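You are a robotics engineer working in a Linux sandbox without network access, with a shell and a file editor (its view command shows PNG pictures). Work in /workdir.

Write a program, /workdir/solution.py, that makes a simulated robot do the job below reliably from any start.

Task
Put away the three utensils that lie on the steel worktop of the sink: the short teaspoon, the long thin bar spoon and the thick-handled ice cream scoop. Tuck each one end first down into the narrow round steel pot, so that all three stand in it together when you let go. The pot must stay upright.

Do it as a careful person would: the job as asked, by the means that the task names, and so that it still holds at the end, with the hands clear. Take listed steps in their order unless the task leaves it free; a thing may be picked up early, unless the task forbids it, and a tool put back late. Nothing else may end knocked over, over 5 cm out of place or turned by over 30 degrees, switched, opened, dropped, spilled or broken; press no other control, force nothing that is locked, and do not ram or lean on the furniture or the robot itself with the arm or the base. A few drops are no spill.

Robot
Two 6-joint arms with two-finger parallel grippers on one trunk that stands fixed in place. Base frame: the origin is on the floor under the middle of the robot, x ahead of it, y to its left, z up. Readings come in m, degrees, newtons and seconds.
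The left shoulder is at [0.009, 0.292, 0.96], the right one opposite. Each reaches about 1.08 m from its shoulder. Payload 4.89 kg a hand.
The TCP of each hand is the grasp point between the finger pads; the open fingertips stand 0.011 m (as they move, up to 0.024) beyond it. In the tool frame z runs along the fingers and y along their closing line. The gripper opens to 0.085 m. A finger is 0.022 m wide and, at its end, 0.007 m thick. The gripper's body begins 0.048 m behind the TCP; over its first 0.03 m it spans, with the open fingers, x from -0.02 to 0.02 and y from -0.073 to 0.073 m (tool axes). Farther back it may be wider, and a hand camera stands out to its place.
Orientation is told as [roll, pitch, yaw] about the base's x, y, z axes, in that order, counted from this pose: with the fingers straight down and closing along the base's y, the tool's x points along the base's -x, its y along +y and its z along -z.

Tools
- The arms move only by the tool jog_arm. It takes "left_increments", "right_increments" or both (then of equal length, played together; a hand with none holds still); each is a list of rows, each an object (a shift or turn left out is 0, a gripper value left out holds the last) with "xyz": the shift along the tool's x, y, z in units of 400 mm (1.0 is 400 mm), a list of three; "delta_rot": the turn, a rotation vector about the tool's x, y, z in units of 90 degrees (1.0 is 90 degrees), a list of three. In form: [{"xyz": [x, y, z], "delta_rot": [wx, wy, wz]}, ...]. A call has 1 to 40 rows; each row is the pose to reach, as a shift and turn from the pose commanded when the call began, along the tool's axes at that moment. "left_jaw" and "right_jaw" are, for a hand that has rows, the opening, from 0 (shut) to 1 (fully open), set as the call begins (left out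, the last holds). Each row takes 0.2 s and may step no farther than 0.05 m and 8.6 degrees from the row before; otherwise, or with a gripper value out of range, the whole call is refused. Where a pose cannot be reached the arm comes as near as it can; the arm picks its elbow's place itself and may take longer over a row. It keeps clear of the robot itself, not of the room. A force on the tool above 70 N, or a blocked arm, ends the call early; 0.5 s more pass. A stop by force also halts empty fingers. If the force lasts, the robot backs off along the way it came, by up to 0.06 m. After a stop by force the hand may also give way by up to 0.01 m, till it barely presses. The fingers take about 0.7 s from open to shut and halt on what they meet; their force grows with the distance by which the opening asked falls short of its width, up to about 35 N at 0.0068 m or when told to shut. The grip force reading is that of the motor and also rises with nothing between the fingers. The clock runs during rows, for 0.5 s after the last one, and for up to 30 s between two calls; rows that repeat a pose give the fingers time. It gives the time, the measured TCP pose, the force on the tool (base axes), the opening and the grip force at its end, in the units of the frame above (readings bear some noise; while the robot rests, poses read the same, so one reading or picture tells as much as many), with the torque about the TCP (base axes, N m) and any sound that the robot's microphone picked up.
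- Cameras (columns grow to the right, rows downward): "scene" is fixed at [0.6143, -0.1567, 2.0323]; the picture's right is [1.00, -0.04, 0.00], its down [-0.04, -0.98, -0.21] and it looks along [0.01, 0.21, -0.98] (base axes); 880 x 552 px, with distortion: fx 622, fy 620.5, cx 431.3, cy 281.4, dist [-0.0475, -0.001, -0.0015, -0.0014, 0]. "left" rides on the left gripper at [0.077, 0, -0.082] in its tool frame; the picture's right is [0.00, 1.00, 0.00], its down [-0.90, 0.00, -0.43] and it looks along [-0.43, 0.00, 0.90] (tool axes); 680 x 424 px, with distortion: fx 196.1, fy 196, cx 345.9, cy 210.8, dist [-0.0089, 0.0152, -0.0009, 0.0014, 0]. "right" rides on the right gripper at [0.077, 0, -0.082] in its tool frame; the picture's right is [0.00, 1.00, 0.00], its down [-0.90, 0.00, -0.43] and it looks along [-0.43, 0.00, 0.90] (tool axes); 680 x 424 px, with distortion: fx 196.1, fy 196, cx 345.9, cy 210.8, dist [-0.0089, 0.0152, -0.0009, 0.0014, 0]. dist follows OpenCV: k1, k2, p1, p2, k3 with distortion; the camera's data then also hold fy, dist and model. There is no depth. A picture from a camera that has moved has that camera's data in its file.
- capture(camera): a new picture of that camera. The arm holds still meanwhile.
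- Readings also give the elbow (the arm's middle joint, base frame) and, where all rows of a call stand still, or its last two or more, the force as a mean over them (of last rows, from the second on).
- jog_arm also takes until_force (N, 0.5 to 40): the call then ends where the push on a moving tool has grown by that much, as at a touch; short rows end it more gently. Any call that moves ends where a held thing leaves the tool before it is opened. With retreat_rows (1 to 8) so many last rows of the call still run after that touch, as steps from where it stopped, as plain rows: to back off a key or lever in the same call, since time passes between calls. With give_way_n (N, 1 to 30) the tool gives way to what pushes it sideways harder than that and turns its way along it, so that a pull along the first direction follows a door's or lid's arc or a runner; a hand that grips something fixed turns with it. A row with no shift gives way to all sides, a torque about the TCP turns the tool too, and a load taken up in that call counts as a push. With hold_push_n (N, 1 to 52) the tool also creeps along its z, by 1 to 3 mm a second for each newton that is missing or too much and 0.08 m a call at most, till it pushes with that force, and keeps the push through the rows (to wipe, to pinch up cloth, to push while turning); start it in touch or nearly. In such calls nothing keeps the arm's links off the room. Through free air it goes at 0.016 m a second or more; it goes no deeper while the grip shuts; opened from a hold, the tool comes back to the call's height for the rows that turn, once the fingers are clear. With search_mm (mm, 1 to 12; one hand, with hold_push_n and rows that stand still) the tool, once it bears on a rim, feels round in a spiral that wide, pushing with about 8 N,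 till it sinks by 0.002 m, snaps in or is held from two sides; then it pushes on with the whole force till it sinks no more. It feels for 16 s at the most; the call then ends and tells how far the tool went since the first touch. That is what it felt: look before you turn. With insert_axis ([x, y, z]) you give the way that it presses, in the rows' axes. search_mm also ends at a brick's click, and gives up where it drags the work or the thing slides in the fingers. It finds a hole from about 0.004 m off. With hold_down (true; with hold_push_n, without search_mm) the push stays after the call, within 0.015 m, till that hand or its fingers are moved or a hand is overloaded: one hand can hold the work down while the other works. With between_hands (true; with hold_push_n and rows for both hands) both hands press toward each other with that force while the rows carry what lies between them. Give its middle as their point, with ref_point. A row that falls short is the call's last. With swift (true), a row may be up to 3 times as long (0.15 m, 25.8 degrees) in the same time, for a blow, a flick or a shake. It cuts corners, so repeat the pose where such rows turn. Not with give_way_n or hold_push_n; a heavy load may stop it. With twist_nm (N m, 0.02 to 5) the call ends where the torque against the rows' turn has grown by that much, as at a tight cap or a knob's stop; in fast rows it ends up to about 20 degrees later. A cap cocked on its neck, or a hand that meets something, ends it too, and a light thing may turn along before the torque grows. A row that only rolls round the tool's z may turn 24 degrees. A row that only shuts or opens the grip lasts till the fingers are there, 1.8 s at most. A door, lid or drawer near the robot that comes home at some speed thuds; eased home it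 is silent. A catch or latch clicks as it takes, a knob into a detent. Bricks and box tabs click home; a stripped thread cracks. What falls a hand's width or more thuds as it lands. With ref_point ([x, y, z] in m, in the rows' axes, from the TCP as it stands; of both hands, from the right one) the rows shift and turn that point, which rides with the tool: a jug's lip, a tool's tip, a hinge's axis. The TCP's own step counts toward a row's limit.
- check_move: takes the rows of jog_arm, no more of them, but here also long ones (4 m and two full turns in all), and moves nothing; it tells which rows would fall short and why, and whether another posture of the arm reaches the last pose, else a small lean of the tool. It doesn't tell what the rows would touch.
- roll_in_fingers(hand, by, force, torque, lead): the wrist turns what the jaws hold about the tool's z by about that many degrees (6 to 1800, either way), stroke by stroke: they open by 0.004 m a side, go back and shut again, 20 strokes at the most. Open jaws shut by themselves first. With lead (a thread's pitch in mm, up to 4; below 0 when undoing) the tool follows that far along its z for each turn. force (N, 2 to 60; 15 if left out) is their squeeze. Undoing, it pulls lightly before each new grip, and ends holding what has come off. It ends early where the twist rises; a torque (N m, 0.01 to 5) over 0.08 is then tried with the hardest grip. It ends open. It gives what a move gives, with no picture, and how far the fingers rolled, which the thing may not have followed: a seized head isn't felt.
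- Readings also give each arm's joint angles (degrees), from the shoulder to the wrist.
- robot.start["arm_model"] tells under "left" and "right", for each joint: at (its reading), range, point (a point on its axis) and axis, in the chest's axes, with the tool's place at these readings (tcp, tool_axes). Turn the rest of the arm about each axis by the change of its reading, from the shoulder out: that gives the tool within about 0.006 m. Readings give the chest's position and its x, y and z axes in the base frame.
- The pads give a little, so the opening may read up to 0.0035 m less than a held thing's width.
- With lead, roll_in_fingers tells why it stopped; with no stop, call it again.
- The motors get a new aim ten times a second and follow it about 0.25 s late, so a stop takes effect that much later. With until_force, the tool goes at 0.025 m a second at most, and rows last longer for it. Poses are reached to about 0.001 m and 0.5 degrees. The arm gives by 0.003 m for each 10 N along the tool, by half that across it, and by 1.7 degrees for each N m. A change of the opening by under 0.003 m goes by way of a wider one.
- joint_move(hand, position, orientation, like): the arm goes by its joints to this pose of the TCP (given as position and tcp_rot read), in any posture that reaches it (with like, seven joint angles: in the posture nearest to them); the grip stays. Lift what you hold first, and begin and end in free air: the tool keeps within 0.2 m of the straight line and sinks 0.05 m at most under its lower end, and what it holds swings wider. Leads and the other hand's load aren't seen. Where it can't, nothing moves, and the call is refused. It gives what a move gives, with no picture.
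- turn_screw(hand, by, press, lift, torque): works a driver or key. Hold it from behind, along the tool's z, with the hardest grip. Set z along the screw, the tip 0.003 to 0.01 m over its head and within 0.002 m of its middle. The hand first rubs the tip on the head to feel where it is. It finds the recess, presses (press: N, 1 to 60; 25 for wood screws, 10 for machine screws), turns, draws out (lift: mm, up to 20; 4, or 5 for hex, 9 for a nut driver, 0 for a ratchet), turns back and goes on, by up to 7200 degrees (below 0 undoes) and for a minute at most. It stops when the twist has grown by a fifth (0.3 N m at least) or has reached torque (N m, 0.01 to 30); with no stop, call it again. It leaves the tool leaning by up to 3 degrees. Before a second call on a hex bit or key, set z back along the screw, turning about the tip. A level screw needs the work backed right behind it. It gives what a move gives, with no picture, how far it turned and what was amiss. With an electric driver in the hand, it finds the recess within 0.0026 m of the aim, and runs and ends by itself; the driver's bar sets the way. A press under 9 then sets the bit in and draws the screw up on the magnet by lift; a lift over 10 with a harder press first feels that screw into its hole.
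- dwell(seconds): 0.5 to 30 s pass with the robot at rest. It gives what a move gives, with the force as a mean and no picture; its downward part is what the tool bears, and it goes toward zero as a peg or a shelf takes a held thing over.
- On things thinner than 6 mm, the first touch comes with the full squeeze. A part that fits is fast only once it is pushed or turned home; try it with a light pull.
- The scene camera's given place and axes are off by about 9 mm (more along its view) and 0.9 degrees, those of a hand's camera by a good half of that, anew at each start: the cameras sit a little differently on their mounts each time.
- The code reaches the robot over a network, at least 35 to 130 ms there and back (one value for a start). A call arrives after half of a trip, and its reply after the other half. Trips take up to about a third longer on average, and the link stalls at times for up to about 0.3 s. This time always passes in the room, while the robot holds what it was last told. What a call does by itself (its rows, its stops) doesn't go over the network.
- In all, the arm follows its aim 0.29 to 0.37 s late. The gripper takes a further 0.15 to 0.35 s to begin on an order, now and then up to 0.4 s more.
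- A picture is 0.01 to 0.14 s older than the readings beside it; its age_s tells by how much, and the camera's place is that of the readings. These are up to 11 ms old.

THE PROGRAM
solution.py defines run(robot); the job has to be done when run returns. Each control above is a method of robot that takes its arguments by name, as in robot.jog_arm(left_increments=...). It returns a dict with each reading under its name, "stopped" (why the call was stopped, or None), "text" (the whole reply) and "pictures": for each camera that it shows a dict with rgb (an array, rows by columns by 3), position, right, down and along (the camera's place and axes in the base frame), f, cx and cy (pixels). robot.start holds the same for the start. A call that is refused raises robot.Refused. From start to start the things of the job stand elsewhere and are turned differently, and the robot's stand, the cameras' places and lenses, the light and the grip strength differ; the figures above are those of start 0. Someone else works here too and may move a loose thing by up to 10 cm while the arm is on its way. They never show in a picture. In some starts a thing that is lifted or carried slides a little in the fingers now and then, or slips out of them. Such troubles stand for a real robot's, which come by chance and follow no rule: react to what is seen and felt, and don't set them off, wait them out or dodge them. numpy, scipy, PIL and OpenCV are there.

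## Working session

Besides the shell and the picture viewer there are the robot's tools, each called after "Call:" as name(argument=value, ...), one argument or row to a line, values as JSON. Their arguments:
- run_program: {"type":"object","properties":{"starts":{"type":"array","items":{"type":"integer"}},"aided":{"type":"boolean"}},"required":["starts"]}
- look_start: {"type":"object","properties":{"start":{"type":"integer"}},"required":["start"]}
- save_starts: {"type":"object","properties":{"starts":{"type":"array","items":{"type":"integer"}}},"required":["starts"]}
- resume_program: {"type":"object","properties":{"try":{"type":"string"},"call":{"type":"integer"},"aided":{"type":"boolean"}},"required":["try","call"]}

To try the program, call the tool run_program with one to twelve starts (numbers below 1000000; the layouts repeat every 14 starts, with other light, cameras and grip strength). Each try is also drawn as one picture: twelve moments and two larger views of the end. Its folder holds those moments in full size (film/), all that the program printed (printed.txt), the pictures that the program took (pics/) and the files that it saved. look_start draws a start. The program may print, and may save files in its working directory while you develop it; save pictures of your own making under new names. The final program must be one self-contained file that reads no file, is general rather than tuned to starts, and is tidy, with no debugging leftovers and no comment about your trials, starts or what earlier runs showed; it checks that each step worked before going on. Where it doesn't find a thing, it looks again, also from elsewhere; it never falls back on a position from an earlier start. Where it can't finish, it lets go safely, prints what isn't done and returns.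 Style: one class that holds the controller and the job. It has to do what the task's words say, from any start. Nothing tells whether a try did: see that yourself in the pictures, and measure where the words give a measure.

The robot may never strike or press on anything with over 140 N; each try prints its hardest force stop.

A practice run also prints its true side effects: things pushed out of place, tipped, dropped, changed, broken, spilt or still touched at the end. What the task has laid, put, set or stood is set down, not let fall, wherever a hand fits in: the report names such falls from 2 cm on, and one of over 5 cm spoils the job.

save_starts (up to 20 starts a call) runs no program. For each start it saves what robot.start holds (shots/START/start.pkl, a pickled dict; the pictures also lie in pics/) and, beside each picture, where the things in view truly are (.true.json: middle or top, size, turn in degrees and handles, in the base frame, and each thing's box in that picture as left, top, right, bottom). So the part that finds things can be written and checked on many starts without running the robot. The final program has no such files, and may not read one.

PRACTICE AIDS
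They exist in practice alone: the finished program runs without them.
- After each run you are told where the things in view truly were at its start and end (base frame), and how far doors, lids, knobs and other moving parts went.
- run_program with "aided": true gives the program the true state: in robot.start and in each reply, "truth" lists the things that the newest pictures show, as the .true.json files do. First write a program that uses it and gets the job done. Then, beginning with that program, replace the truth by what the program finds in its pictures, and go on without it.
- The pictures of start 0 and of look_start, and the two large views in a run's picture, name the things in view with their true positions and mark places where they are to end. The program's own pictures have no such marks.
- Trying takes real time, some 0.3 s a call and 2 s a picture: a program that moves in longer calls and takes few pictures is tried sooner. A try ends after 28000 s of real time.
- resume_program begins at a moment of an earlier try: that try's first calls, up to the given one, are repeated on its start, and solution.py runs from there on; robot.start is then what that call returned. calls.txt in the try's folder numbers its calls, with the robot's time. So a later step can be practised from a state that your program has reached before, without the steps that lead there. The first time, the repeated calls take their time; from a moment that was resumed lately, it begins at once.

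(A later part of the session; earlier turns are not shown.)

View /workdir/m0.png

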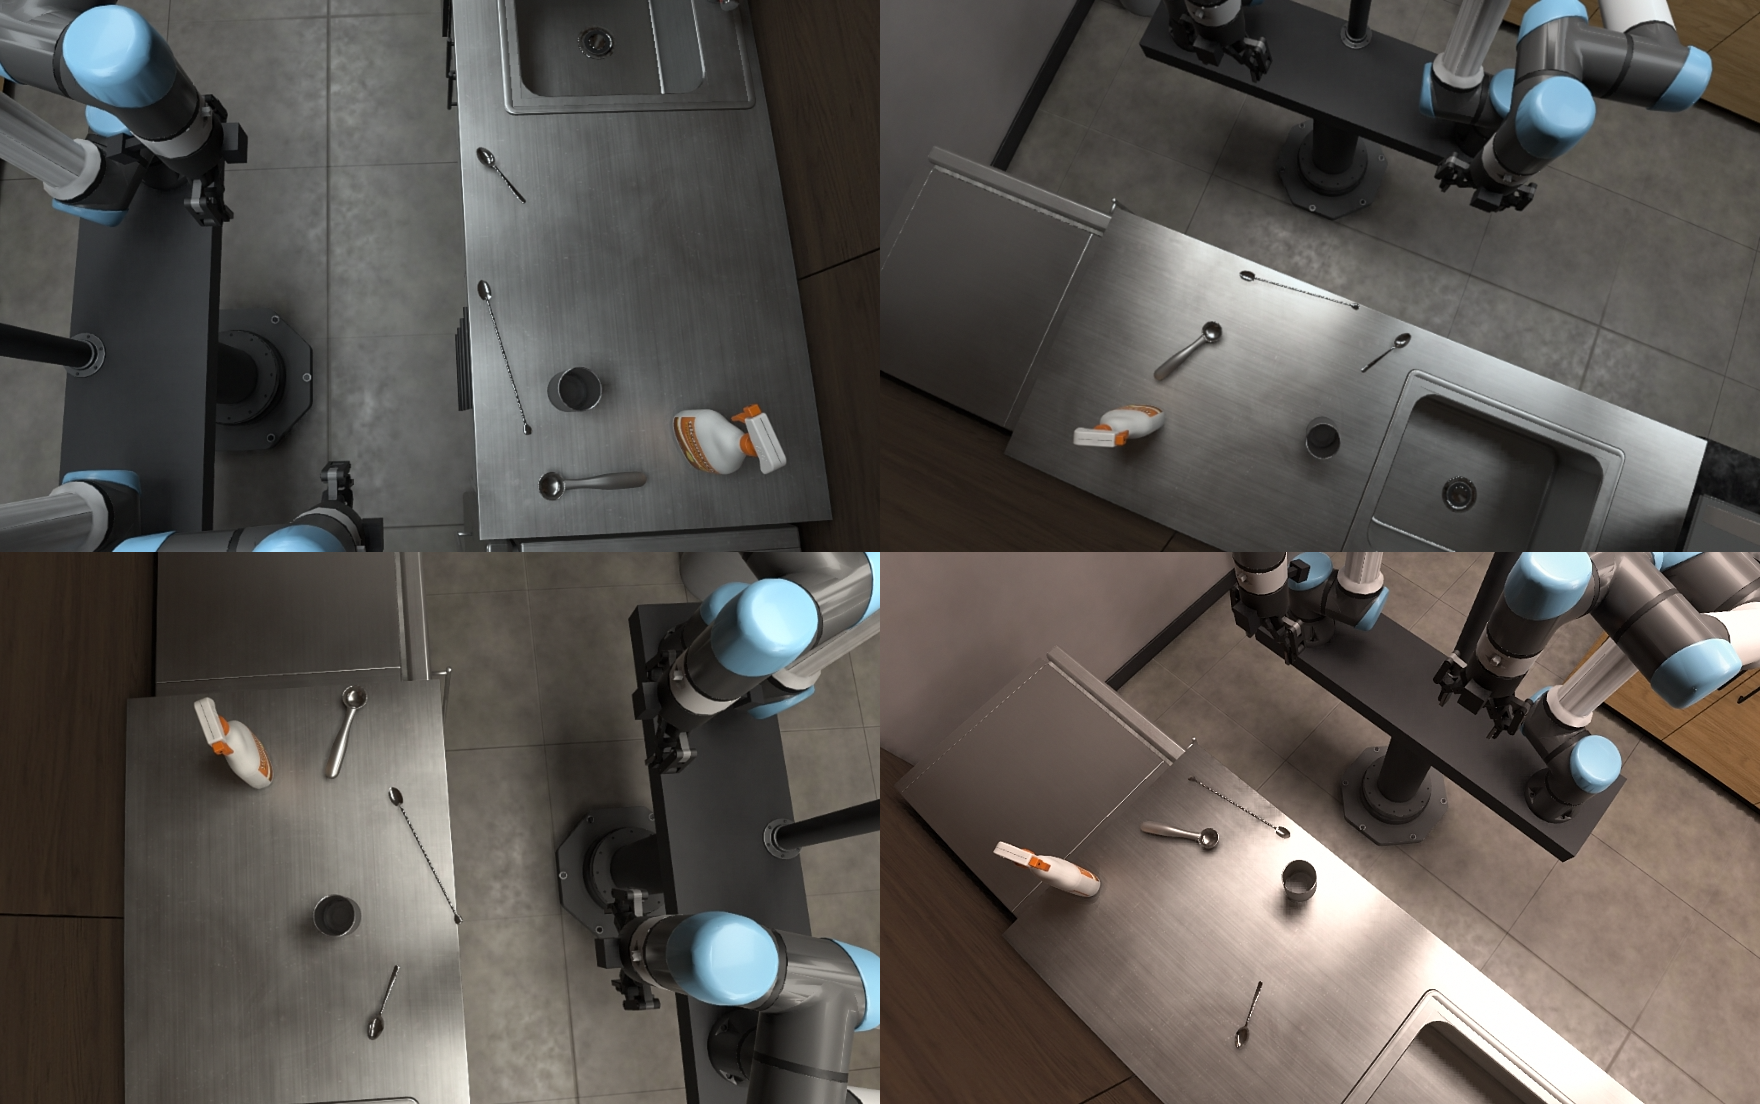

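View /workdir/m1.png

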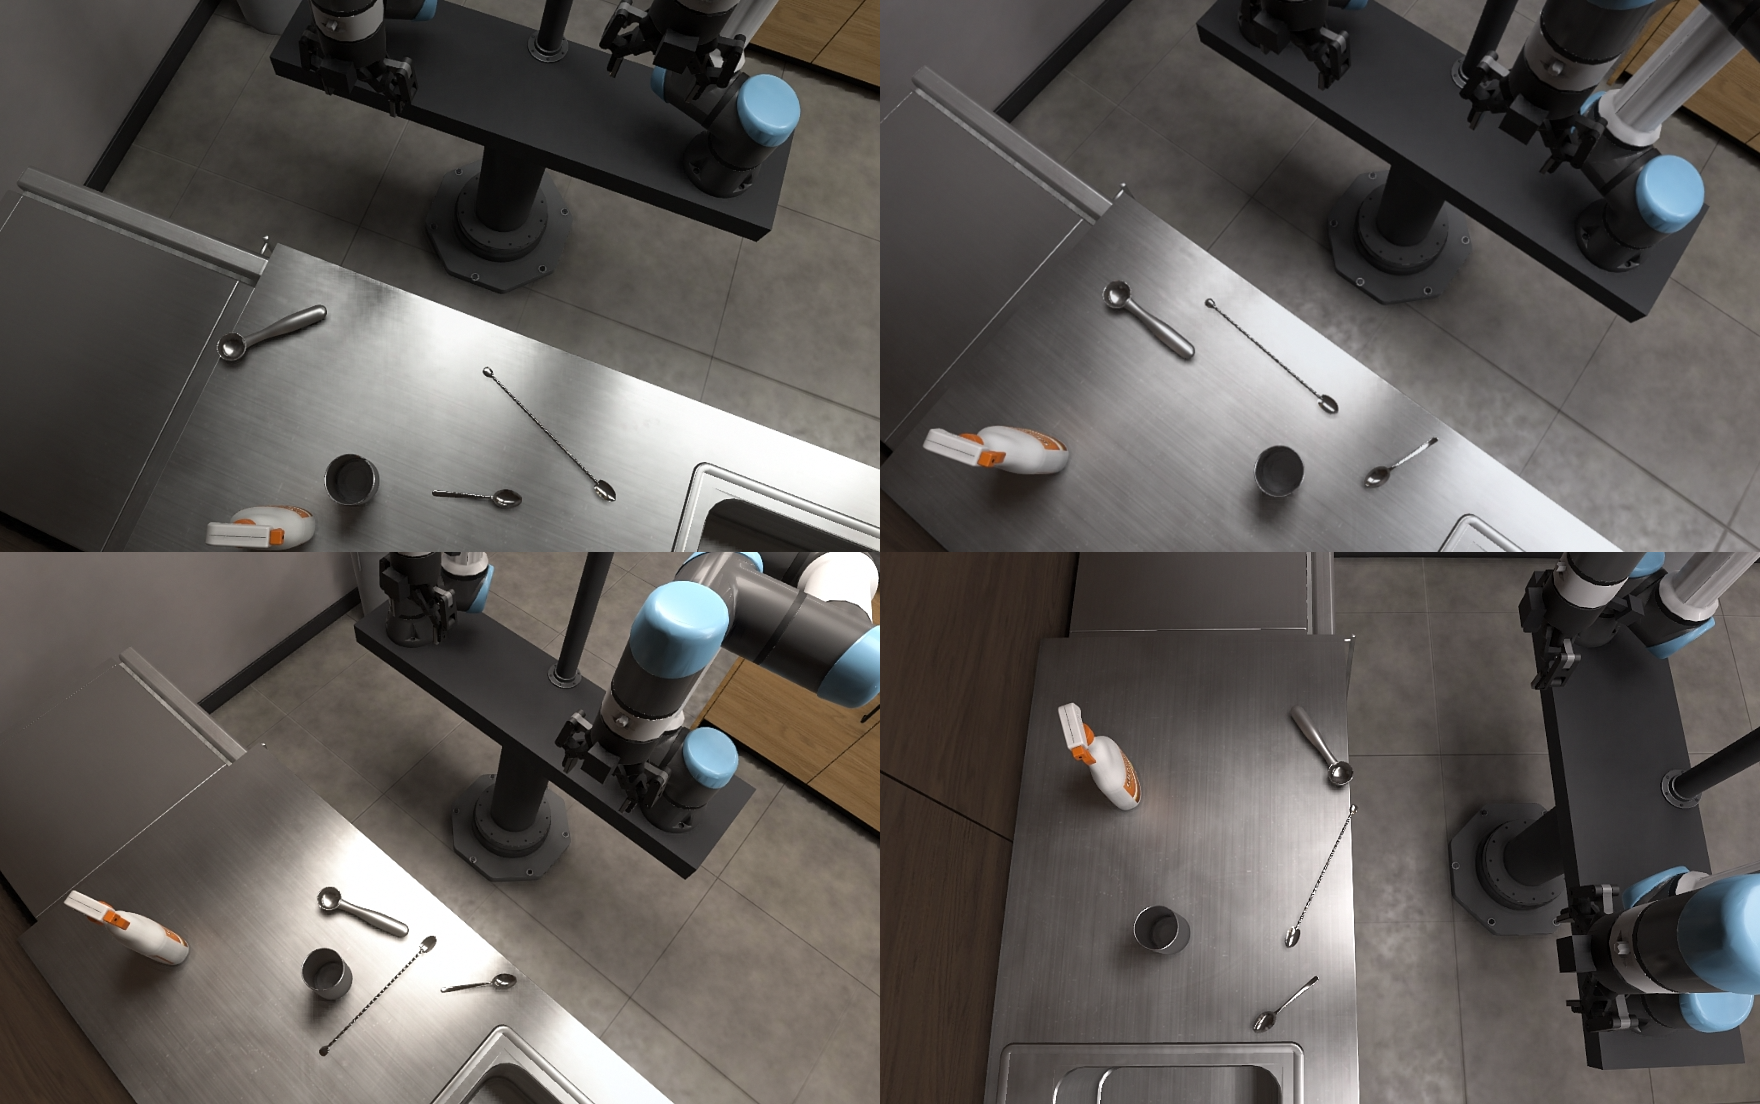

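View /workdir/m2.png

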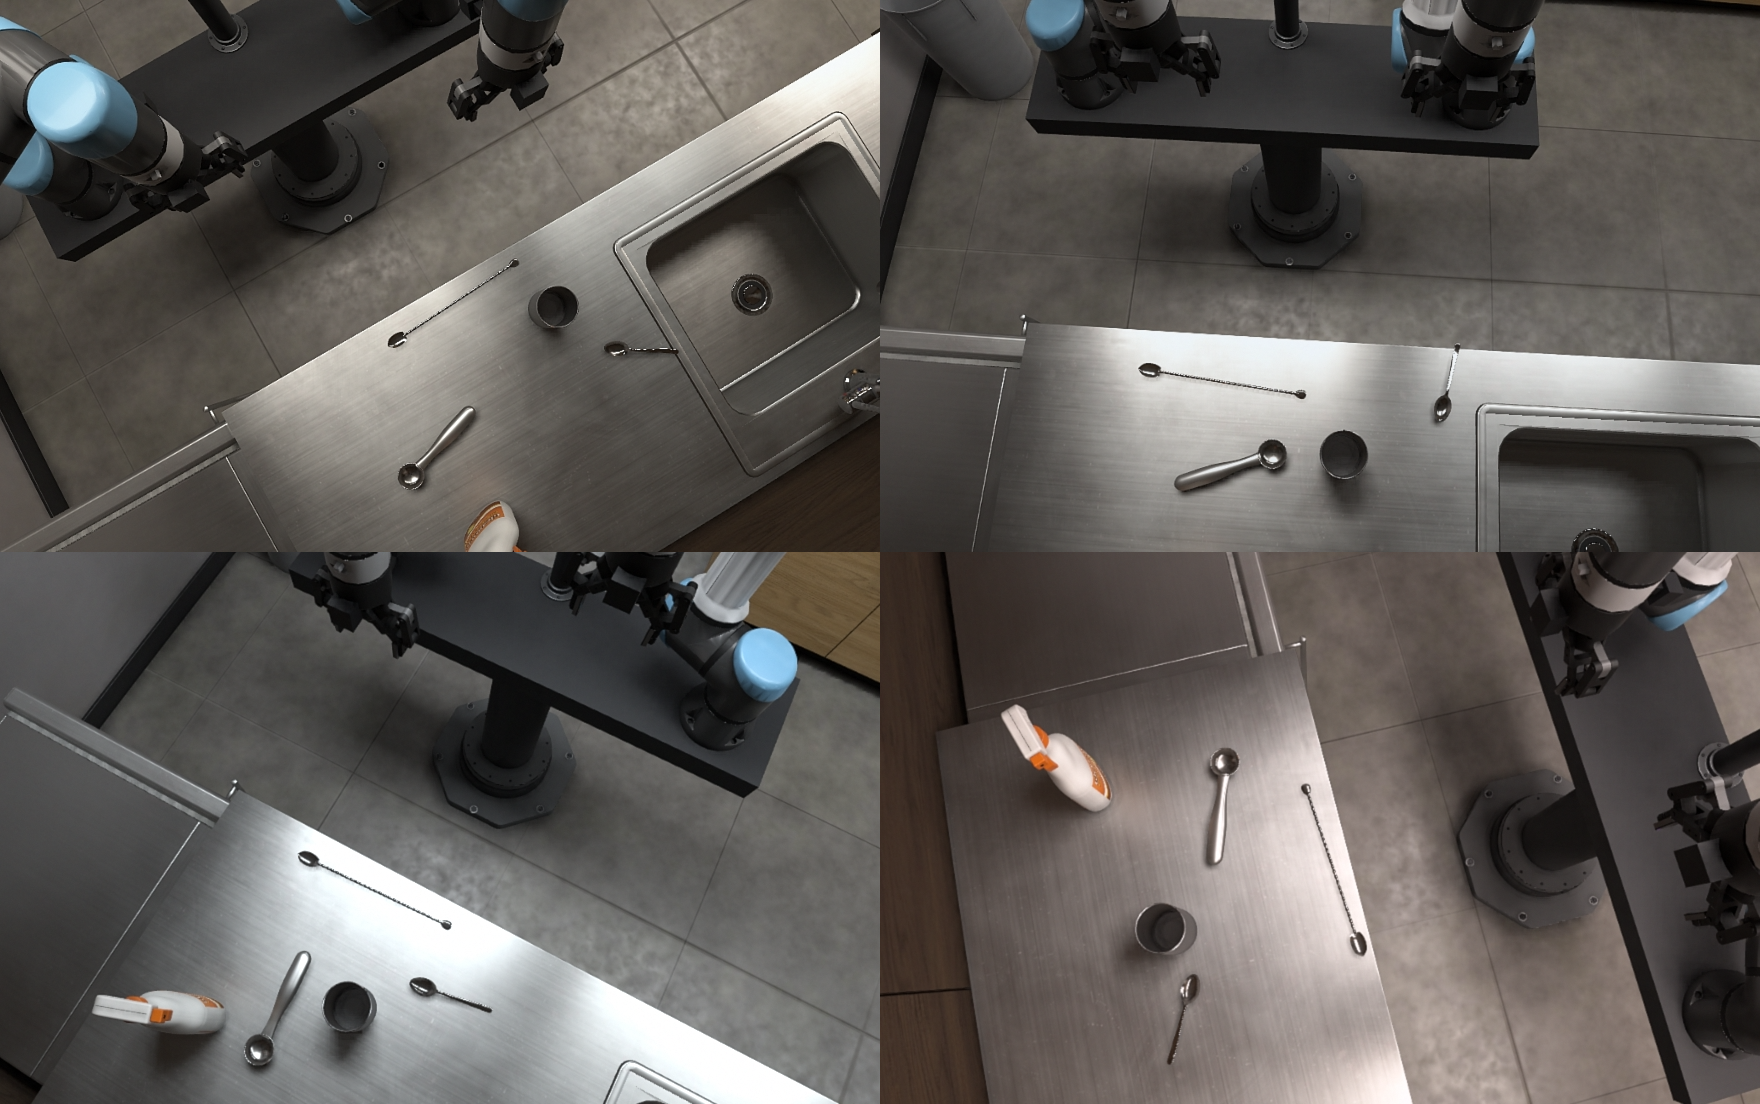

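View /workdir/m3.png

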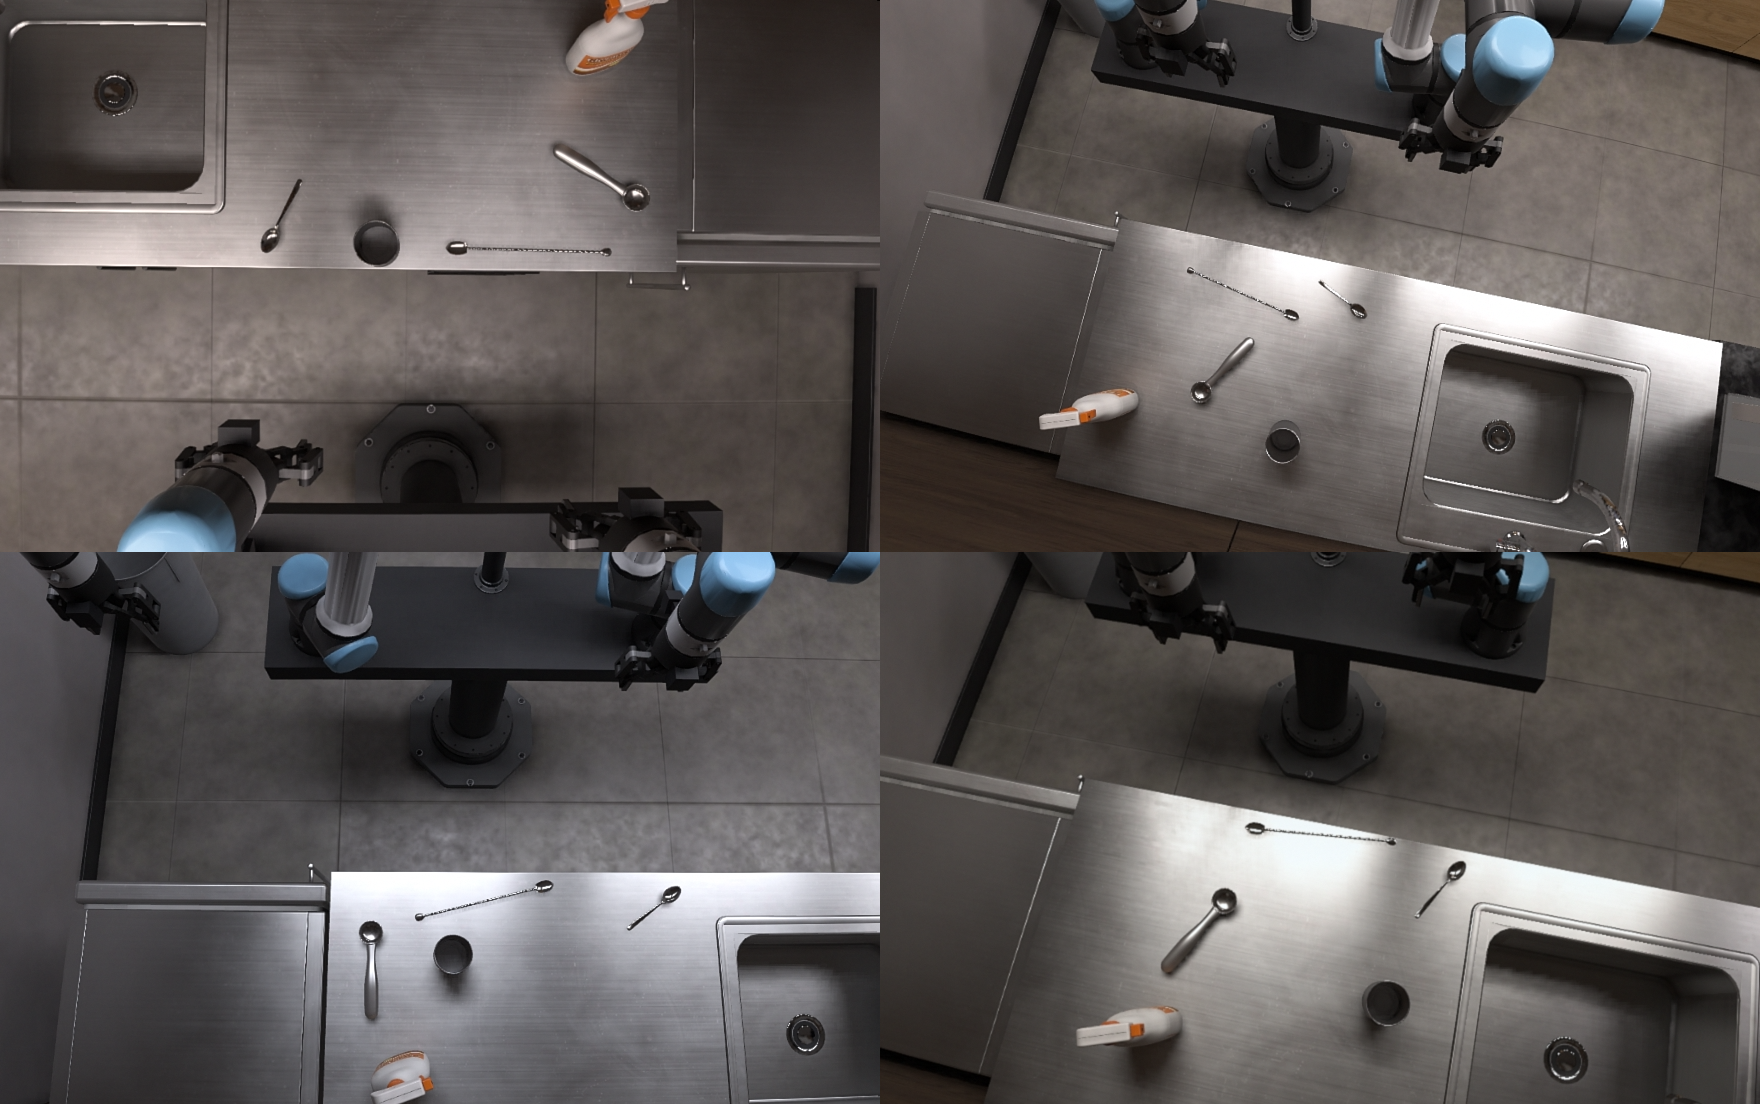

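```bash
cd /workdir; cat > lst2.py <<'E'
import json,pickle,sys,numpy as np
from scipy.spatial.transform import Rotation as Ro
np.set_printoptions(precision=4,suppress=True,linewidth=200)
R0=np.diag([-1.,1,-1])
for s in range(0,20):
    d=pickle.load(open(f'shots/{s}/start.pkl','rb'))
    for h in ('left','right'):
        if h not in d['pictures']: print(s,h,'none'); continue
        c=d['pictures'][h]
        R=Ro.from_euler('xyz',d[h+'_tcp_rot'],degrees=True).as_matrix()@R0
        if h=='left' or s<3: print(s,h,d[h+'_tcp_rot'],R.T@(c['position']-d[h+'_position']),R.T@c['along'],c['f'],c['cx'],c['cy'],c['dist'][:2],c['rgb'].shape, d['pictures']['scene']['rgb'].shape)
E
python3 lst2.py
python3 -c "
import cv2,numpy as np
ims=[cv2.imread(f'shots/{s}/pics/000_{h}.png') for s,h in ((1,'left'),(3,'right'),(7,'left'),(12,'right'))]
cv2.imwrite(f'm0.png',np.vstack([np.hstack(ims[:2]),np.hstack(ims[2:])]))
"
```

```text
0 left [0.0, 0.0, 0.0] [ 0.0769  0.     -0.0813] [-0.4295 -0.0008  0.9031] 196.1 345.9 210.8 [-0.0089  0.0152] (424, 680, 3) (552, 880, 3)
0 right [0.0, 0.0, 0.0] [ 0.0769  0.0004 -0.081 ] [-0.4294 -0.0007  0.9031] 196.1 345.9 210.8 [-0.0089  0.0152] (424, 680, 3) (552, 880, 3)
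1 left [0.0, 0.0, 0.0] [ 0.0772 -0.0003 -0.0812] [-0.4304 -0.001   0.9026] 196.1 345.9 210.8 [-0.0089  0.0152] (424, 680, 3) (552, 880, 3)
1 right [0.0, 0.0, 0.0] [ 0.0774 -0.0004 -0.0811] [-0.4298 -0.0005  0.9029] 196.1 345.9 210.8 [-0.0089  0.0152] (424, 680, 3) (552, 880, 3)
2 left [0.0, 0.0, 0.0] [ 0.0771 -0.0002 -0.0816] [-0.4297  0.001   0.903 ] 196.1 345.9 210.8 [-0.0089  0.0152] (424, 680, 3) (552, 880, 3)
2 right [0.0, 0.0, 0.0] [ 0.0778 -0.0003 -0.081 ] [-0.4292  0.0017  0.9032] 196.1 345.9 210.8 [-0.0089  0.0152] (424, 680, 3) (552, 880, 3)
3 left [0.0, 0.0, 0.0] [ 0.0771 -0.0003 -0.0815] [-0.4305  0.0002  0.9025] 196.1 345.9 210.8 [-0.0089  0.0152] (424, 680, 3) (552, 880, 3)
4 left [0.0, 0.0, 0.0] [ 0.0772  0.0008 -0.0816] [-0.4313 -0.0003  0.9022] 196.1 345.9 210.8 [-0.0089  0.0152] (424, 680, 3) (552, 880, 3)
5 left [0.0, 0.0, 0.0] [ 0.0766  0.0003 -0.0816] [-0.43    0.0009  0.9028] 196.1 345.9 210.8 [-0.0089  0.0152] (424, 680, 3) (552, 880, 3)
6 left [0.0, 0.0, 0.0] [ 0.077   0.0004 -0.0817] [-0.4321 -0.0006  0.9019] 196.1 345.9 210.8 [-0.0089  0.0152] (424, 680, 3) (552, 880, 3)
7 left [0.0, 0.0, 0.0] [ 0.0772 -0.0004 -0.0815] [-0.4314 -0.0006  0.9022] 196.1 345.9 210.8 [-0.0089  0.0152] (424, 680, 3) (552, 880, 3)
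8 left [0.0, 0.0, 0.0] [ 0.0767  0.0002 -0.0815] [-0.4291  0.0004  0.9033] 196.1 345.9 210.8 [-0.0089  0.0152] (424, 680, 3) (552, 880, 3)
9 left [0.0, 0.0, 0.0] [ 0.0774  0.0004 -0.0819] [-0.43   -0.0025  0.9028] 196.1 345.9 210.8 [-0.0089  0.0152] (424, 680, 3) (552, 880, 3)
10 left [0.0, 0.0, 0.0] [ 0.0772 -0.0003 -0.0817] [-0.4302  0.0003  0.9027] 196.1 345.9 210.8 [-0.0089  0.0152] (424, 680, 3) (552, 880, 3)
11 left [0.0, 0.0, 0.0] [ 0.0773  0.0001 -0.0815] [-0.4293 -0.0012  0.9032] 196.1 345.9 210.8 [-0.0089  0.0152] (424, 680, 3) (552, 880, 3)
12 left [0.0, 0.0, 0.0] [ 0.0772 -0.0002 -0.0814] [-0.4305 -0.0005  0.9026] 196.1 345.9 210.8 [-0.0089  0.0152] (424, 680, 3) (552, 880, 3)
13 left [0.0, 0.0, 0.0] [ 0.0768  0.0006 -0.0815] [-0.4299  0.      0.9029] 196.1 345.9 210.8 [-0.0089  0.0152] (424, 680, 3) (552, 880, 3)
14 left [0.0, 0.0, 0.0] [ 0.0768  0.0006 -0.0817] [-0.4307 -0.0012  0.9024] 196.1 345.9 210.8 [-0.0089  0.0152] (424, 680, 3) (552, 880, 3)
15 left [0.0, 0.0, 0.0] [ 0.0771  0.0002 -0.0816] [-0.4322  0.0004  0.9018] 196.1 345.9 210.8 [-0.0089  0.0152] (424, 680, 3) (552, 880, 3)
16 left [0.0, 0.0, 0.0] [ 0.0769  0.0006 -0.0813] [-0.4301  0.0006  0.9028] 196.1 345.9 210.8 [-0.0089  0.0152] (424, 680, 3) (552, 880, 3)
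17 left [0.0, 0.0, 0.0] [ 0.0773 -0.0001 -0.0816] [-0.4303  0.0001  0.9027] 196.1 345.9 210.8 [-0.0089  0.0152] (424, 680, 3) (552, 880, 3)
18 left [0.0, 0.0, 0.0] [ 0.0775 -0.0002 -0.0817] [-0.43   -0.0003  0.9029] 196.1 345.9 210.8 [-0.0089  0.0152] (424, 680, 3) (552, 880, 3)
19 left [0.0, 0.0, 0.0] [ 0.0771 -0.0004 -0.0817] [-0.4306  0.0005  0.9026] 196.1 345.9 210.8 [-0.0089  0.0152] (424, 680, 3) (552, 880, 3)
```

View /workdir/m0.png

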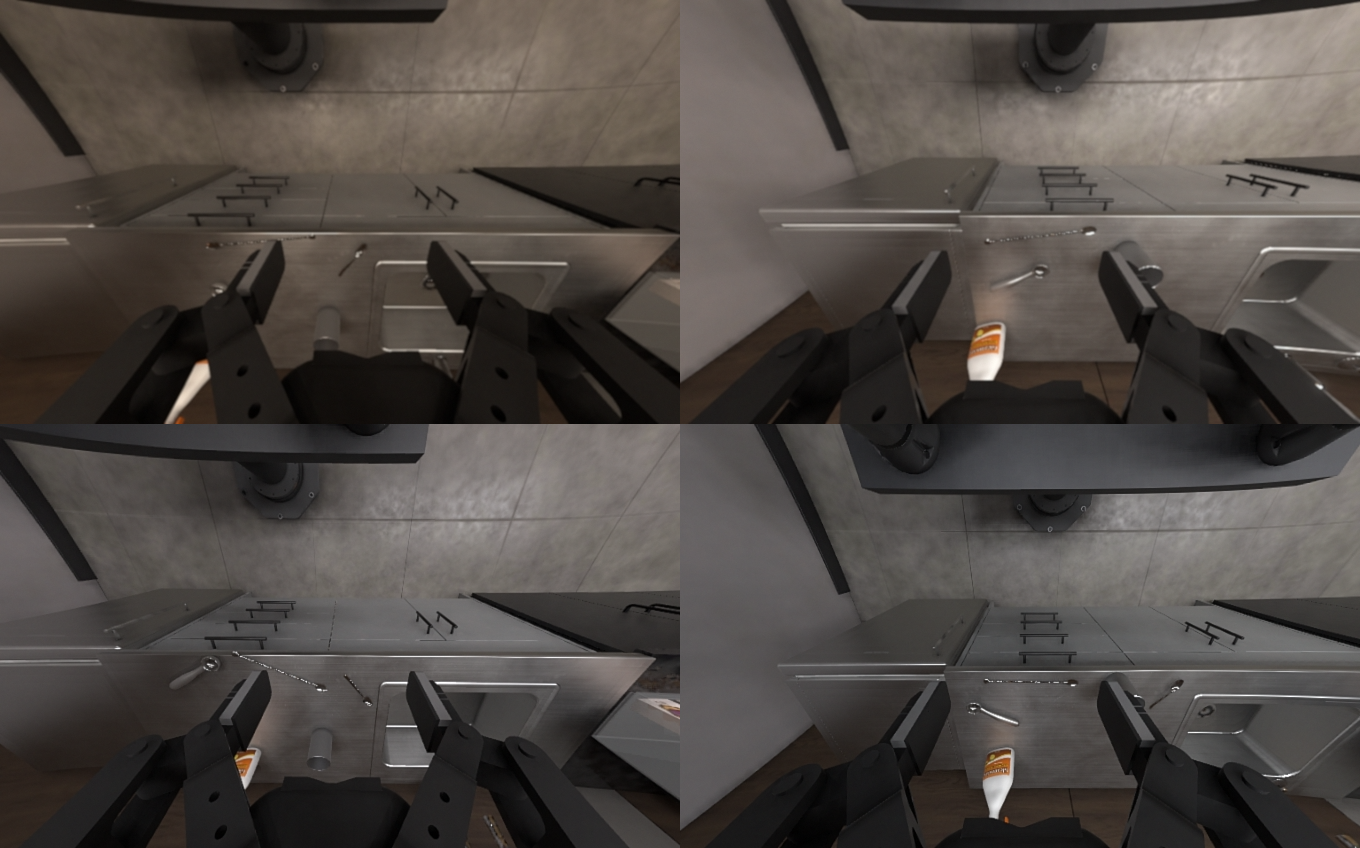

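```bash
mkdir -p /workdir/dev; cd /workdir; cat > dev/kin.py <<'E'
import numpy as np
from scipy.spatial.transform import Rotation as Rot
EX,EY,EZ=np.eye(3)
R_DOWN=np.diag([-1.,1.,-1.])
def unit(v):
    v=np.asarray(v,float); return v/np.linalg.norm(v,axis=-1,keepdims=True)
def heading(a): return np.array([np.cos(a),np.sin(a),0.])
def turn(axis,angle): return Rot.from_rotvec(unit(axis)*angle).as_matrix()
def arm_geometry(start,hand):
    m=start['arm_model'][hand]
    pt=np.array(m['point'])+np.array(start['chest position']); ax=np.array(m['axis'])
    side=1. if hand=='left' else -1.
    n=ax[1]
    return dict(side=side,base=pt[0],upper=np.linalg.norm(np.cross(pt[3]-pt[1],n)),fore=np.linalg.norm(np.cross(pt[4]-pt[3],n)),
       off=[float((pt[i]-pt[0])@n) for i in (1,3,5)],wrist=np.linalg.norm(pt[6]-pt[5]-((pt[6]-pt[5])@ax[6])*ax[6]),
       tool=abs((np.array(m['tcp'])+start['chest position']-pt[5])@ax[6]),range=np.array(m['range']))
def ik(g,p,R):
    """p (...,3), R (...,3,3) -> joints (deg, 7), slack"""
    z=R[...,2]; s=g['side']
    w=p-g['tool']*z; d=w-g['base']
    rho=np.hypot(d[...,0],d[...,1])
    az=np.arctan2(d[...,1],d[...,0])-np.arcsin(np.clip(g['off'][2]/rho,-1,1))
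    r=np.stack([np.cos(az),np.sin(az),0*az],-1); n=np.cross(EZ,r)
    a=np.cross(z,n); a=a/np.maximum(np.linalg.norm(a,axis=-1,keepdims=True),1e-9)
    dot=lambda u,v:(u*v).sum(-1)
    q6=np.arccos(np.clip(-s*dot(z,n),-1,1))
    w1=d-g['wrist']*a
    X,Z=dot(w1,r),w1[...,2]; L=np.hypot(X,Z)
    q4=np.arccos(np.clip((L*L-g['upper']**2-g['fore']**2)/(2*g['upper']*g['fore']),-1,1))
    q2=np.arctan2(X,Z)-np.arctan2(g['fore']*np.sin(q4),g['upper']+g['fore']*np.cos(q4))
    q5=q2+q4+np.arctan2(a[...,2],dot(a,r))
    xt=-R[...,0]
    q7=-s*np.arctan2(dot(np.cross(a,xt),z),dot(a,xt))
    return np.degrees(np.stack([-s*az,q2,0*az,q4,q5,q6,q7],-1)),g['upper']+g['fore']-L
def fk(start,hand,q):
    m=start['arm_model'][hand]
    p=np.array(m['tcp']); R=np.array(m['tool_axes']).T
    for i in range(6,-1,-1):
        if i==2: continue
        T=turn(m['axis'][i],np.radians(q[i]-m['at'][i])); c=np.array(m['point'][i])
        p=T@(p-c)+c; R=T@R
    return p+start['chest position'],R
if __name__=='__main__':
    import pickle
    np.set_printoptions(precision=3,suppress=True,linewidth=200)
    st=pickle.load(open('shots/0/start.pkl','rb'))
    rng=np.random.default_rng(0)
    for h in ('left','right'):
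        g=arm_geometry(st,h); print(g)
        for k in range(5):
            q=np.array(st['arm_model'][h]['at'])+rng.uniform(-40,40,7); q[2]=0
            p,R=fk(st,h,q)
            print(q,ik(g,p,R)[0]-q)
E
python3 dev/kin.py
```

```text
{'side': 1.0, 'base': array([0.06, 0.42, 0.96]), 'upper': np.float64(0.4250035761047067), 'fore': np.float64(0.3919641571915882), 'off': [-0.13804429999999998, -0.0070016799999999884, -0.13399976999999996], 'wrist': np.float64(0.1000303858147279), 'tool': np.float64(0.24210370999999975), 'range': array([[-170.,  170.],
       [ -95.,  112.],
       [   0.,    0.],
       [   2.,  164.],
       [ -66.,  273.],
       [-170.,  170.],
       [-175.,  175.]])}
[ 32.717 -30.177   0.     38.672  90.652 123.02   30.281] [  93.355   37.542   -0.     -38.672 -162.359   19.865 -193.048]
[ 40.12   -8.27    0.    102.618  25.809 118.592 -15.563] [ 0.004  0.008 -0.    -0.009  0.002 -0.004 -0.004]
[ 40.132 -37.708   0.     80.667  49.567  83.815 -15.984] [-0.002  0.008 -0.    -0.012 -0.003 -0.006 -0.009]
[ -8.297   1.89    0.     86.581  56.284 129.777  60.217] [ 0.005  0.007  0.    -0.011 -0.    -0.005 -0.004]
[ 36.603   0.277   0.     68.464  36.398 107.719  23.778] [ 0.004  0.008 -0.    -0.011 -0.001 -0.005 -0.004]
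{'side': -1.0, 'base': array([ 0.06, -0.42,  0.96]), 'upper': np.float64(0.4249820154040701), 'fore': np.float64(0.3920742193794946), 'off': [0.13797785999999998, 0.0069752699999999935, 0.13403871], 'wrist': np.float64(0.1000201079794452), 'tool': np.float64(0.24210998999999975), 'range': array([[-170.,  170.],
       [ -95.,  112.],
       [   0.,    0.],
       [   2.,  164.],
       [ -66.,  273.],
       [-170.,  170.],
       [-175.,  175.]])}
[-12.261  -6.073   0.    114.543  63.514  95.722 -11.32 ] [ 0.003 -0.004 -0.    -0.004 -0.012  0.001 -0.001]
[ 10.464 -17.907   0.    111.042  53.063  99.855 -30.349] [ 0.002 -0.003  0.    -0.004 -0.011  0.001 -0.002]
[ 29.532  18.028   0.    109.939  39.575  76.889 -25.048] [ 0.002 -0.004  0.    -0.007 -0.015  0.001 -0.001]
[ -1.053  18.766   0.     43.982  67.254  65.881 -29.81 ] [ 0.003 -0.004 -0.     0.001 -0.008  0.    -0.002]
[  9.347 -21.044   0.     55.781 110.259  79.209 -28.63 ] [-0.001 -0.007  0.     0.009 -0.003 -0.004 -0.002]
```

```bash
cd /workdir; cat > dev/base.py <<'E'
import pickle, time
class Dev:
    def __init__(s,robot):
        s.robot=robot; s.now=robot.start; s.start=robot.start
        if 'arm_model' not in s.start: s.start=pickle.load(open('/workdir/shots/0/start.pkl','rb'))
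        s.g={h:arm_geometry(s.start,h) for h in ('left','right')}
        s.truth={}
        s.note(robot.start); s.n=0
    def note(s,r):
        if r.get('truth'):
            t=r['truth']; t=t['things'] if isinstance(t,dict) else t
            for th in t: s.truth[th['name']]=th
        if 'left_position' in r: s.now=r
        return r
    def pose(s,h):
        return np.array(s.now[h+'_position']),Rot.from_euler('xyz',s.now[h+'_tcp_rot'],degrees=True).as_matrix()@R_DOWN
    def follow(s,h,poses,jaw=None,**kw):
        for i in range(0,len(poses),40):
            p0,R0=s.pose(h)
            rows=[dict(xyz=(R0.T@(p-p0)/0.4).tolist(),delta_rot=(Rot.from_matrix(R0.T@R).as_rotvec()/(np.pi/2)).tolist()) for p,R in poses[i:i+40]]
            a={h+'_increments':rows}
            if jaw is not None: a[h+'_jaw']=jaw/0.085
            r=s.note(s.robot.jog_arm(**a,**kw))
            if r['stopped']: print('STOP',r['stopped']); break
        return r
    def line(s,h,p,R=None,step=0.04,ang=7,**kw):
        p0,R0=s.pose(h); R=R0 if R is None else R
        rv=Rot.from_matrix(R0.T@R).as_rotvec()
        n=int(max(1,np.ceil(np.linalg.norm(p-p0)/step),np.ceil(np.degrees(np.linalg.norm(rv))/ang)))
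        return s.follow(h,[(p0+(p-p0)*t,R0@Rot.from_rotvec(rv*t).as_matrix()) for t in np.arange(1,n+1)/n],**kw)
    def swing(s,h,p,R,**kw):
        p0,R0=s.pose(h); q0=np.array(s.now[h+'_joint angles']); q1,sl=ik(s.g[h],p,R)
        print('swing',h,np.round(q1),round(sl,3))
        ts=np.linspace(0,1,101); P=[fk(s.start,h,q0+(q1-q0)*t) for t in ts]
        P=[(p0+(p-p0)*t,Rr) for t,(pp,Rr) in zip(ts,P)]
        d=np.cumsum([0]+[max(np.linalg.norm(b[0]-a[0])/0.035,Rot.from_matrix(a[1].T@b[1]).magnitude()/np.radians(6)) for a,b in zip(P,P[1:])])
        n=max(1,int(np.ceil(d[-1]))); idx=[int(round(np.interp(d[-1]*k/n,d,np.arange(101)))) for k in range(1,n+1)]
        return s.follow(h,[P[i] for i in idx[:-1]]+[(p,R)],**kw)
    def jaw(s,h,gap,n=1):
        return s.note(s.robot.jog_arm(**{h+'_increments':[{}]*n,h+'_jaw':gap/0.085}))
    def shot(s,cam,tag):
        r=s.note(s.robot.capture(camera=cam))
        pickle.dump(dict(pic=r['pictures'][cam],truth=dict(s.truth),read={k:v for k,v in s.now.items() if k not in('pictures','truth','arm_model')}),open(f'{s.n:02d}_{tag}_{cam}.pkl','wb')); s.n+=1
        return r
    def show(s,h,tag):
        r=s.now; print(tag,'t',r['time'],r[h+'_position'],r[h+'_tcp_rot'],'F',r[h+'_force'],'T',r[h+'_wrist_torque'],'gap',r[h+'_finger_gap'],r[h+'_grasp_force'])
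def frame(z,x):
    z=unit(z); x=unit(x-(x@z)*z); return np.stack([x,np.cross(z,x),z],1)
def grasp_frame(a,phi):
    return frame(-np.cos(phi)*EZ+np.sin(phi)*a,a)
E
cat > dev/e1.py <<'E'
def run(robot):
    d=Dev(robot)
    print(type(robot.start['truth']), str(robot.start['truth'])[:300])
    T=dict(d.truth)
    r=d.swing('right',np.array([0.45,-0.5,1.25]),R_DOWN)
    print(r.keys(), r['pictures'].keys()); print(r['text'])
    h='left'
    for name in ('teaspoon','bar spoon','ice cream scoop'):
        th=T[name]; c=np.array(th['centre']); a=heading(np.radians(th['yaw']))
        # camera straight above the thing, thing across the picture
        n=np.cross(EZ,a)
        if n[0]>0: n=-n
        R=grasp_frame(n,np.radians(25.5))
        H={'teaspoon':0.16,'bar spoon':0.18,'ice cream scoop':0.17}[name]
        cam=np.array([c[0],c[1],0.91+H])-n*0.04
        p=cam-R@np.array([0.077,0,-0.082])
        d.swing(h,p+0.12*EZ,R); d.line(h,p); d.show(h,name)
        r=d.shot(h,name.split()[0])
        d.line(h,p+0.12*EZ)
    print(r.keys()); print(r['text'])
    c=np.array(T['steel spoon pot']['centre'])
    for e,dz in ((45,0.16),(80,0.12)):
        R=frame(np.cos(np.radians(e))*heading(-0.3)-np.sin(np.radians(e))*EZ,-heading(-0.3))
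        d.swing(h,c+dz*EZ,R); d.shot(h,'pot'); 
    d.shot('scene','arm')
    d.jaw(h,0.03); d.show(h,'jaw'); d.shot(h,'jaw30')
    d.jaw(h,0.0); d.show(h,'jaw'); d.shot(h,'jaw0')
E
cat dev/kin.py | sed '/^if __name__/,$d' > dev/kin_only.py
cat dev/kin_only.py dev/base.py dev/e1.py > solution.py
```

```text
(no output)
```

Call:
run_program(
  starts=[5],
  aided=true,
)

```text
start 5: the program ran to its end; ended at 26 s after 22 calls; force stops 0; side effects: none; picture: runs/002_start5/film.png
truly, at the start (base frame, m): ice cream scoop middle [0.731, -0.155, 0.923], turned -91.0 degrees; steel spoon pot middle [0.792, 0.165, 0.96], turned 55.0 degrees; teaspoon middle [0.669, 0.309, 0.917], turned -23.0 degrees; bar spoon middle [0.657, 0.039, 0.914], turned 86.0 degrees
truly, at the end (base frame, m): ice cream scoop middle [0.731, -0.155, 0.923], turned -91.0 degrees; steel spoon pot middle [0.792, 0.165, 0.96], turned 55.0 degrees; teaspoon middle [0.669, 0.309, 0.917], turned -23.0 degrees; bar spoon middle [0.657, 0.039, 0.914], turned 86.0 degrees; top sink unit drawer middle [0.825, -0.03, 0.787], slid to 0.0 (shut 0.0, open 0.475); spray bottle trigger middle [0.988, -0.127, 1.135], turned to -0.0 degrees (shut 0.0, open 20.0); spray bottle middle [1.0, -0.162, 1.045], turned -70.0 degrees
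truly, parts that move: spray bottle trigger turns from 0 (shut) to 20 (open) degrees: -0 at the start, -0 to -0 on the way, -0 at the end; top sink unit drawer slides from 0 (shut) to 475 (open) mm: 0 at the start, 0 to 0 on the way, 0 at the end; second sink unit drawer slides from 0 (shut) to 475 (open) mm: 0 at the start, 0 to 0 on the way, 0 at the end
<class 'list'> [{'name': 'ice cream scoop', 'centre': [0.731, -0.155, 0.923], 'size': [0.19, 0.048, 0.026], 'yaw': -91.0, 'tilt': 0, 'foot_top_z': [0.91, 0.936], 'handles': [[0.732, -0.113, 0.923]]}, {'name': 'steel spoon pot', 'centre': [0.792, 0.165, 0.96], 'size': [0.072, 0.072, 0.1], 'yaw': 55.0, 'tilt': 0, 'f
swing right [-31. -13.  -0.  86.  72.  90. -31.] 0.218
dict_keys(['stopped', 'text', 'time', 'left_position', 'left_tcp_rot', 'left_force', 'left_wrist_torque', 'left_finger_gap', 'left_grasp_force', 'left_joint angles', 'left_elbow', 'right_position', 'right_tcp_rot', 'right_force', 'right_wrist_torque', 'right_finger_gap', 'right_grasp_force', 'right_joint angles', 'right_elbow', "right joints allow a turn about the tool's z of", 'chest position', 'chest axes', 'truth', 'pictures']) dict_keys([])
time: 3.1
left_position: [0.3487, 0.1705, 1.3181]
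left_tcp_rot: [0.0, 0.0, 0.0]
left_force: [-0.6, 0.5, -0.1]
left_wrist_torque: [-0.03, -0.02, 0.02]
left_finger_gap: 0.0849
left_grasp_force: 0.1
left_joint angles: [20.3, -12.0, 0.0, 74.0, 61.9, 90.0, 20.3]
left_elbow: [-0.0271, 0.4449, 1.375]
right_position: [0.4502, -0.4997, 1.2502]
right_tcp_rot: [0.2, 0.0, 0.0]
right_force: [0.3, -0.2, 0.3]
right_wrist_torque: [0.01, 0.0, 0.01]
right_finger_gap: 0.0849
right_grasp_force: 0.0
right_joint angles: [-31.3, -13.3, 0.0, 85.7, 72.2, 89.8, -31.3]
right_elbow: [-0.0183, -0.3635, 1.3755]
right joints allow a turn about the tool's z of: [200.0, -140.0]
chest position: [0.0, 0.0001, 0.96]
chest axes: [[1.0, 0.0, 0.0], [0.0, 1.0, -0.0001], [0.0, 0.0001, 1.0]]
swing left [-16.  25.   0.  67.  76.  70.  48.] 0.136
teaspoon t 8.0 [0.6982, 0.3768, 0.9618] [0.2, 25.5, 67.0] F [0.2, 0.2, -0.6] T [0.03, -0.03, 0.0] gap 0.0849 0.0
swing left [18. 62. -0.  0. 37. 84. 13.] -0.05
bar spoon t 13.7 [0.7303, 0.0335, 0.9831] [0.0, 24.6, 10.7] F [0.4, -0.1, 1.0] T [-0.01, 0.01, 0.0] gap 0.0849 0.0
swing left [27. 67. -0.  0. 44. 79. 24.] -0.189
ice cream scoop t 16.6 [0.7295, 0.0295, 1.0338] [-0.7, 24.1, 10.5] F [0.4, -0.4, 1.2] T [0.01, -0.06, 0.01] gap 0.0849 0.0
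dict_keys(['stopped', 'text', 'taken', 'truth', 'pictures'])
taken
swing left [  7.  21.  -0.  90. 155.  83.  -7.] 0.237
swing left [  9.  33.  -0.  59. 102.  89.  -8.] 0.107
jaw t 24.6 [0.7926, 0.165, 1.0802] [-0.4, -10.1, -17.5] F [-1.0, 0.8, -0.2] T [0.01, -0.01, -0.02] gap 0.0297 0.0
jaw t 26.2 [0.7926, 0.165, 1.0802] [-0.4, -10.1, -17.5] F [-0.8, 0.7, -0.2] T [-0.04, -0.02, -0.03] gap 0.0003 32.5
```

```bash
cd /workdir; ls -R runs/002_start5 | head -60; cat runs/002_start5/calls.txt | cut -c1-200 | head -8
python3 -c "
import cv2,numpy as np,pickle,glob
fs=sorted(glob.glob('runs/002_start5/**/*_left.pkl',recursive=True)); print(fs)
ims=[pickle.load(open(f,'rb'))['pic']['rgb'][...,::-1] for f in fs]
ims=[ims[i] for i in (0,1,3,4,5,6)]
cv2.imwrite(f'm0.png',np.vstack([np.hstack(ims[:2]),np.hstack(ims[2:4]),np.hstack(ims[4:])]))
"
```

```text
runs/002_start5:
00_teaspoon_left.pkl
01_bar_left.pkl
02_ice_left.pkl
03_pot_left.pkl
04_pot_left.pkl
05_arm_scene.pkl
06_jaw30_left.pkl
07_jaw0_left.pkl
calls.txt
film
film.png
pics
printed.txt
solution.py

runs/002_start5/film:
00_0s.png
01_7s.png
02_7s.png
03_12s.png
04_12s.png
05_18s.png
06_18s.png
07_23s.png
08_23s.png
09_23s.png
10_23s.png
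11_26s.png

runs/002_start5/pics:
000_left.json
000_left.png
000_right.json
000_right.png
000_scene.json
000_scene.png
005_left.json
005_left.png
010_left.json
010_left.png
014_left.json
014_left.png
018_left.json
018_left.png
021_left.json
021_left.png
022_scene.json
022_scene.png
024_left.json
024_left.png
026_left.json
026_left.png
1 3.1 s jog_arm
2 6.6 s jog_arm
3 8.0 s jog_arm
4 8.1 s capture
5 9.6 s jog_arm
6 12.3 s jog_arm
7 13.7 s jog_arm
8 13.8 s capture
['runs/002_start5/00_teaspoon_left.pkl', 'runs/002_start5/01_bar_left.pkl', 'runs/002_start5/02_ice_left.pkl', 'runs/002_start5/03_pot_left.pkl', 'runs/002_start5/04_pot_left.pkl', 'runs/002_start5/06_jaw30_left.pkl', 'runs/002_start5/07_jaw0_left.pkl']
```

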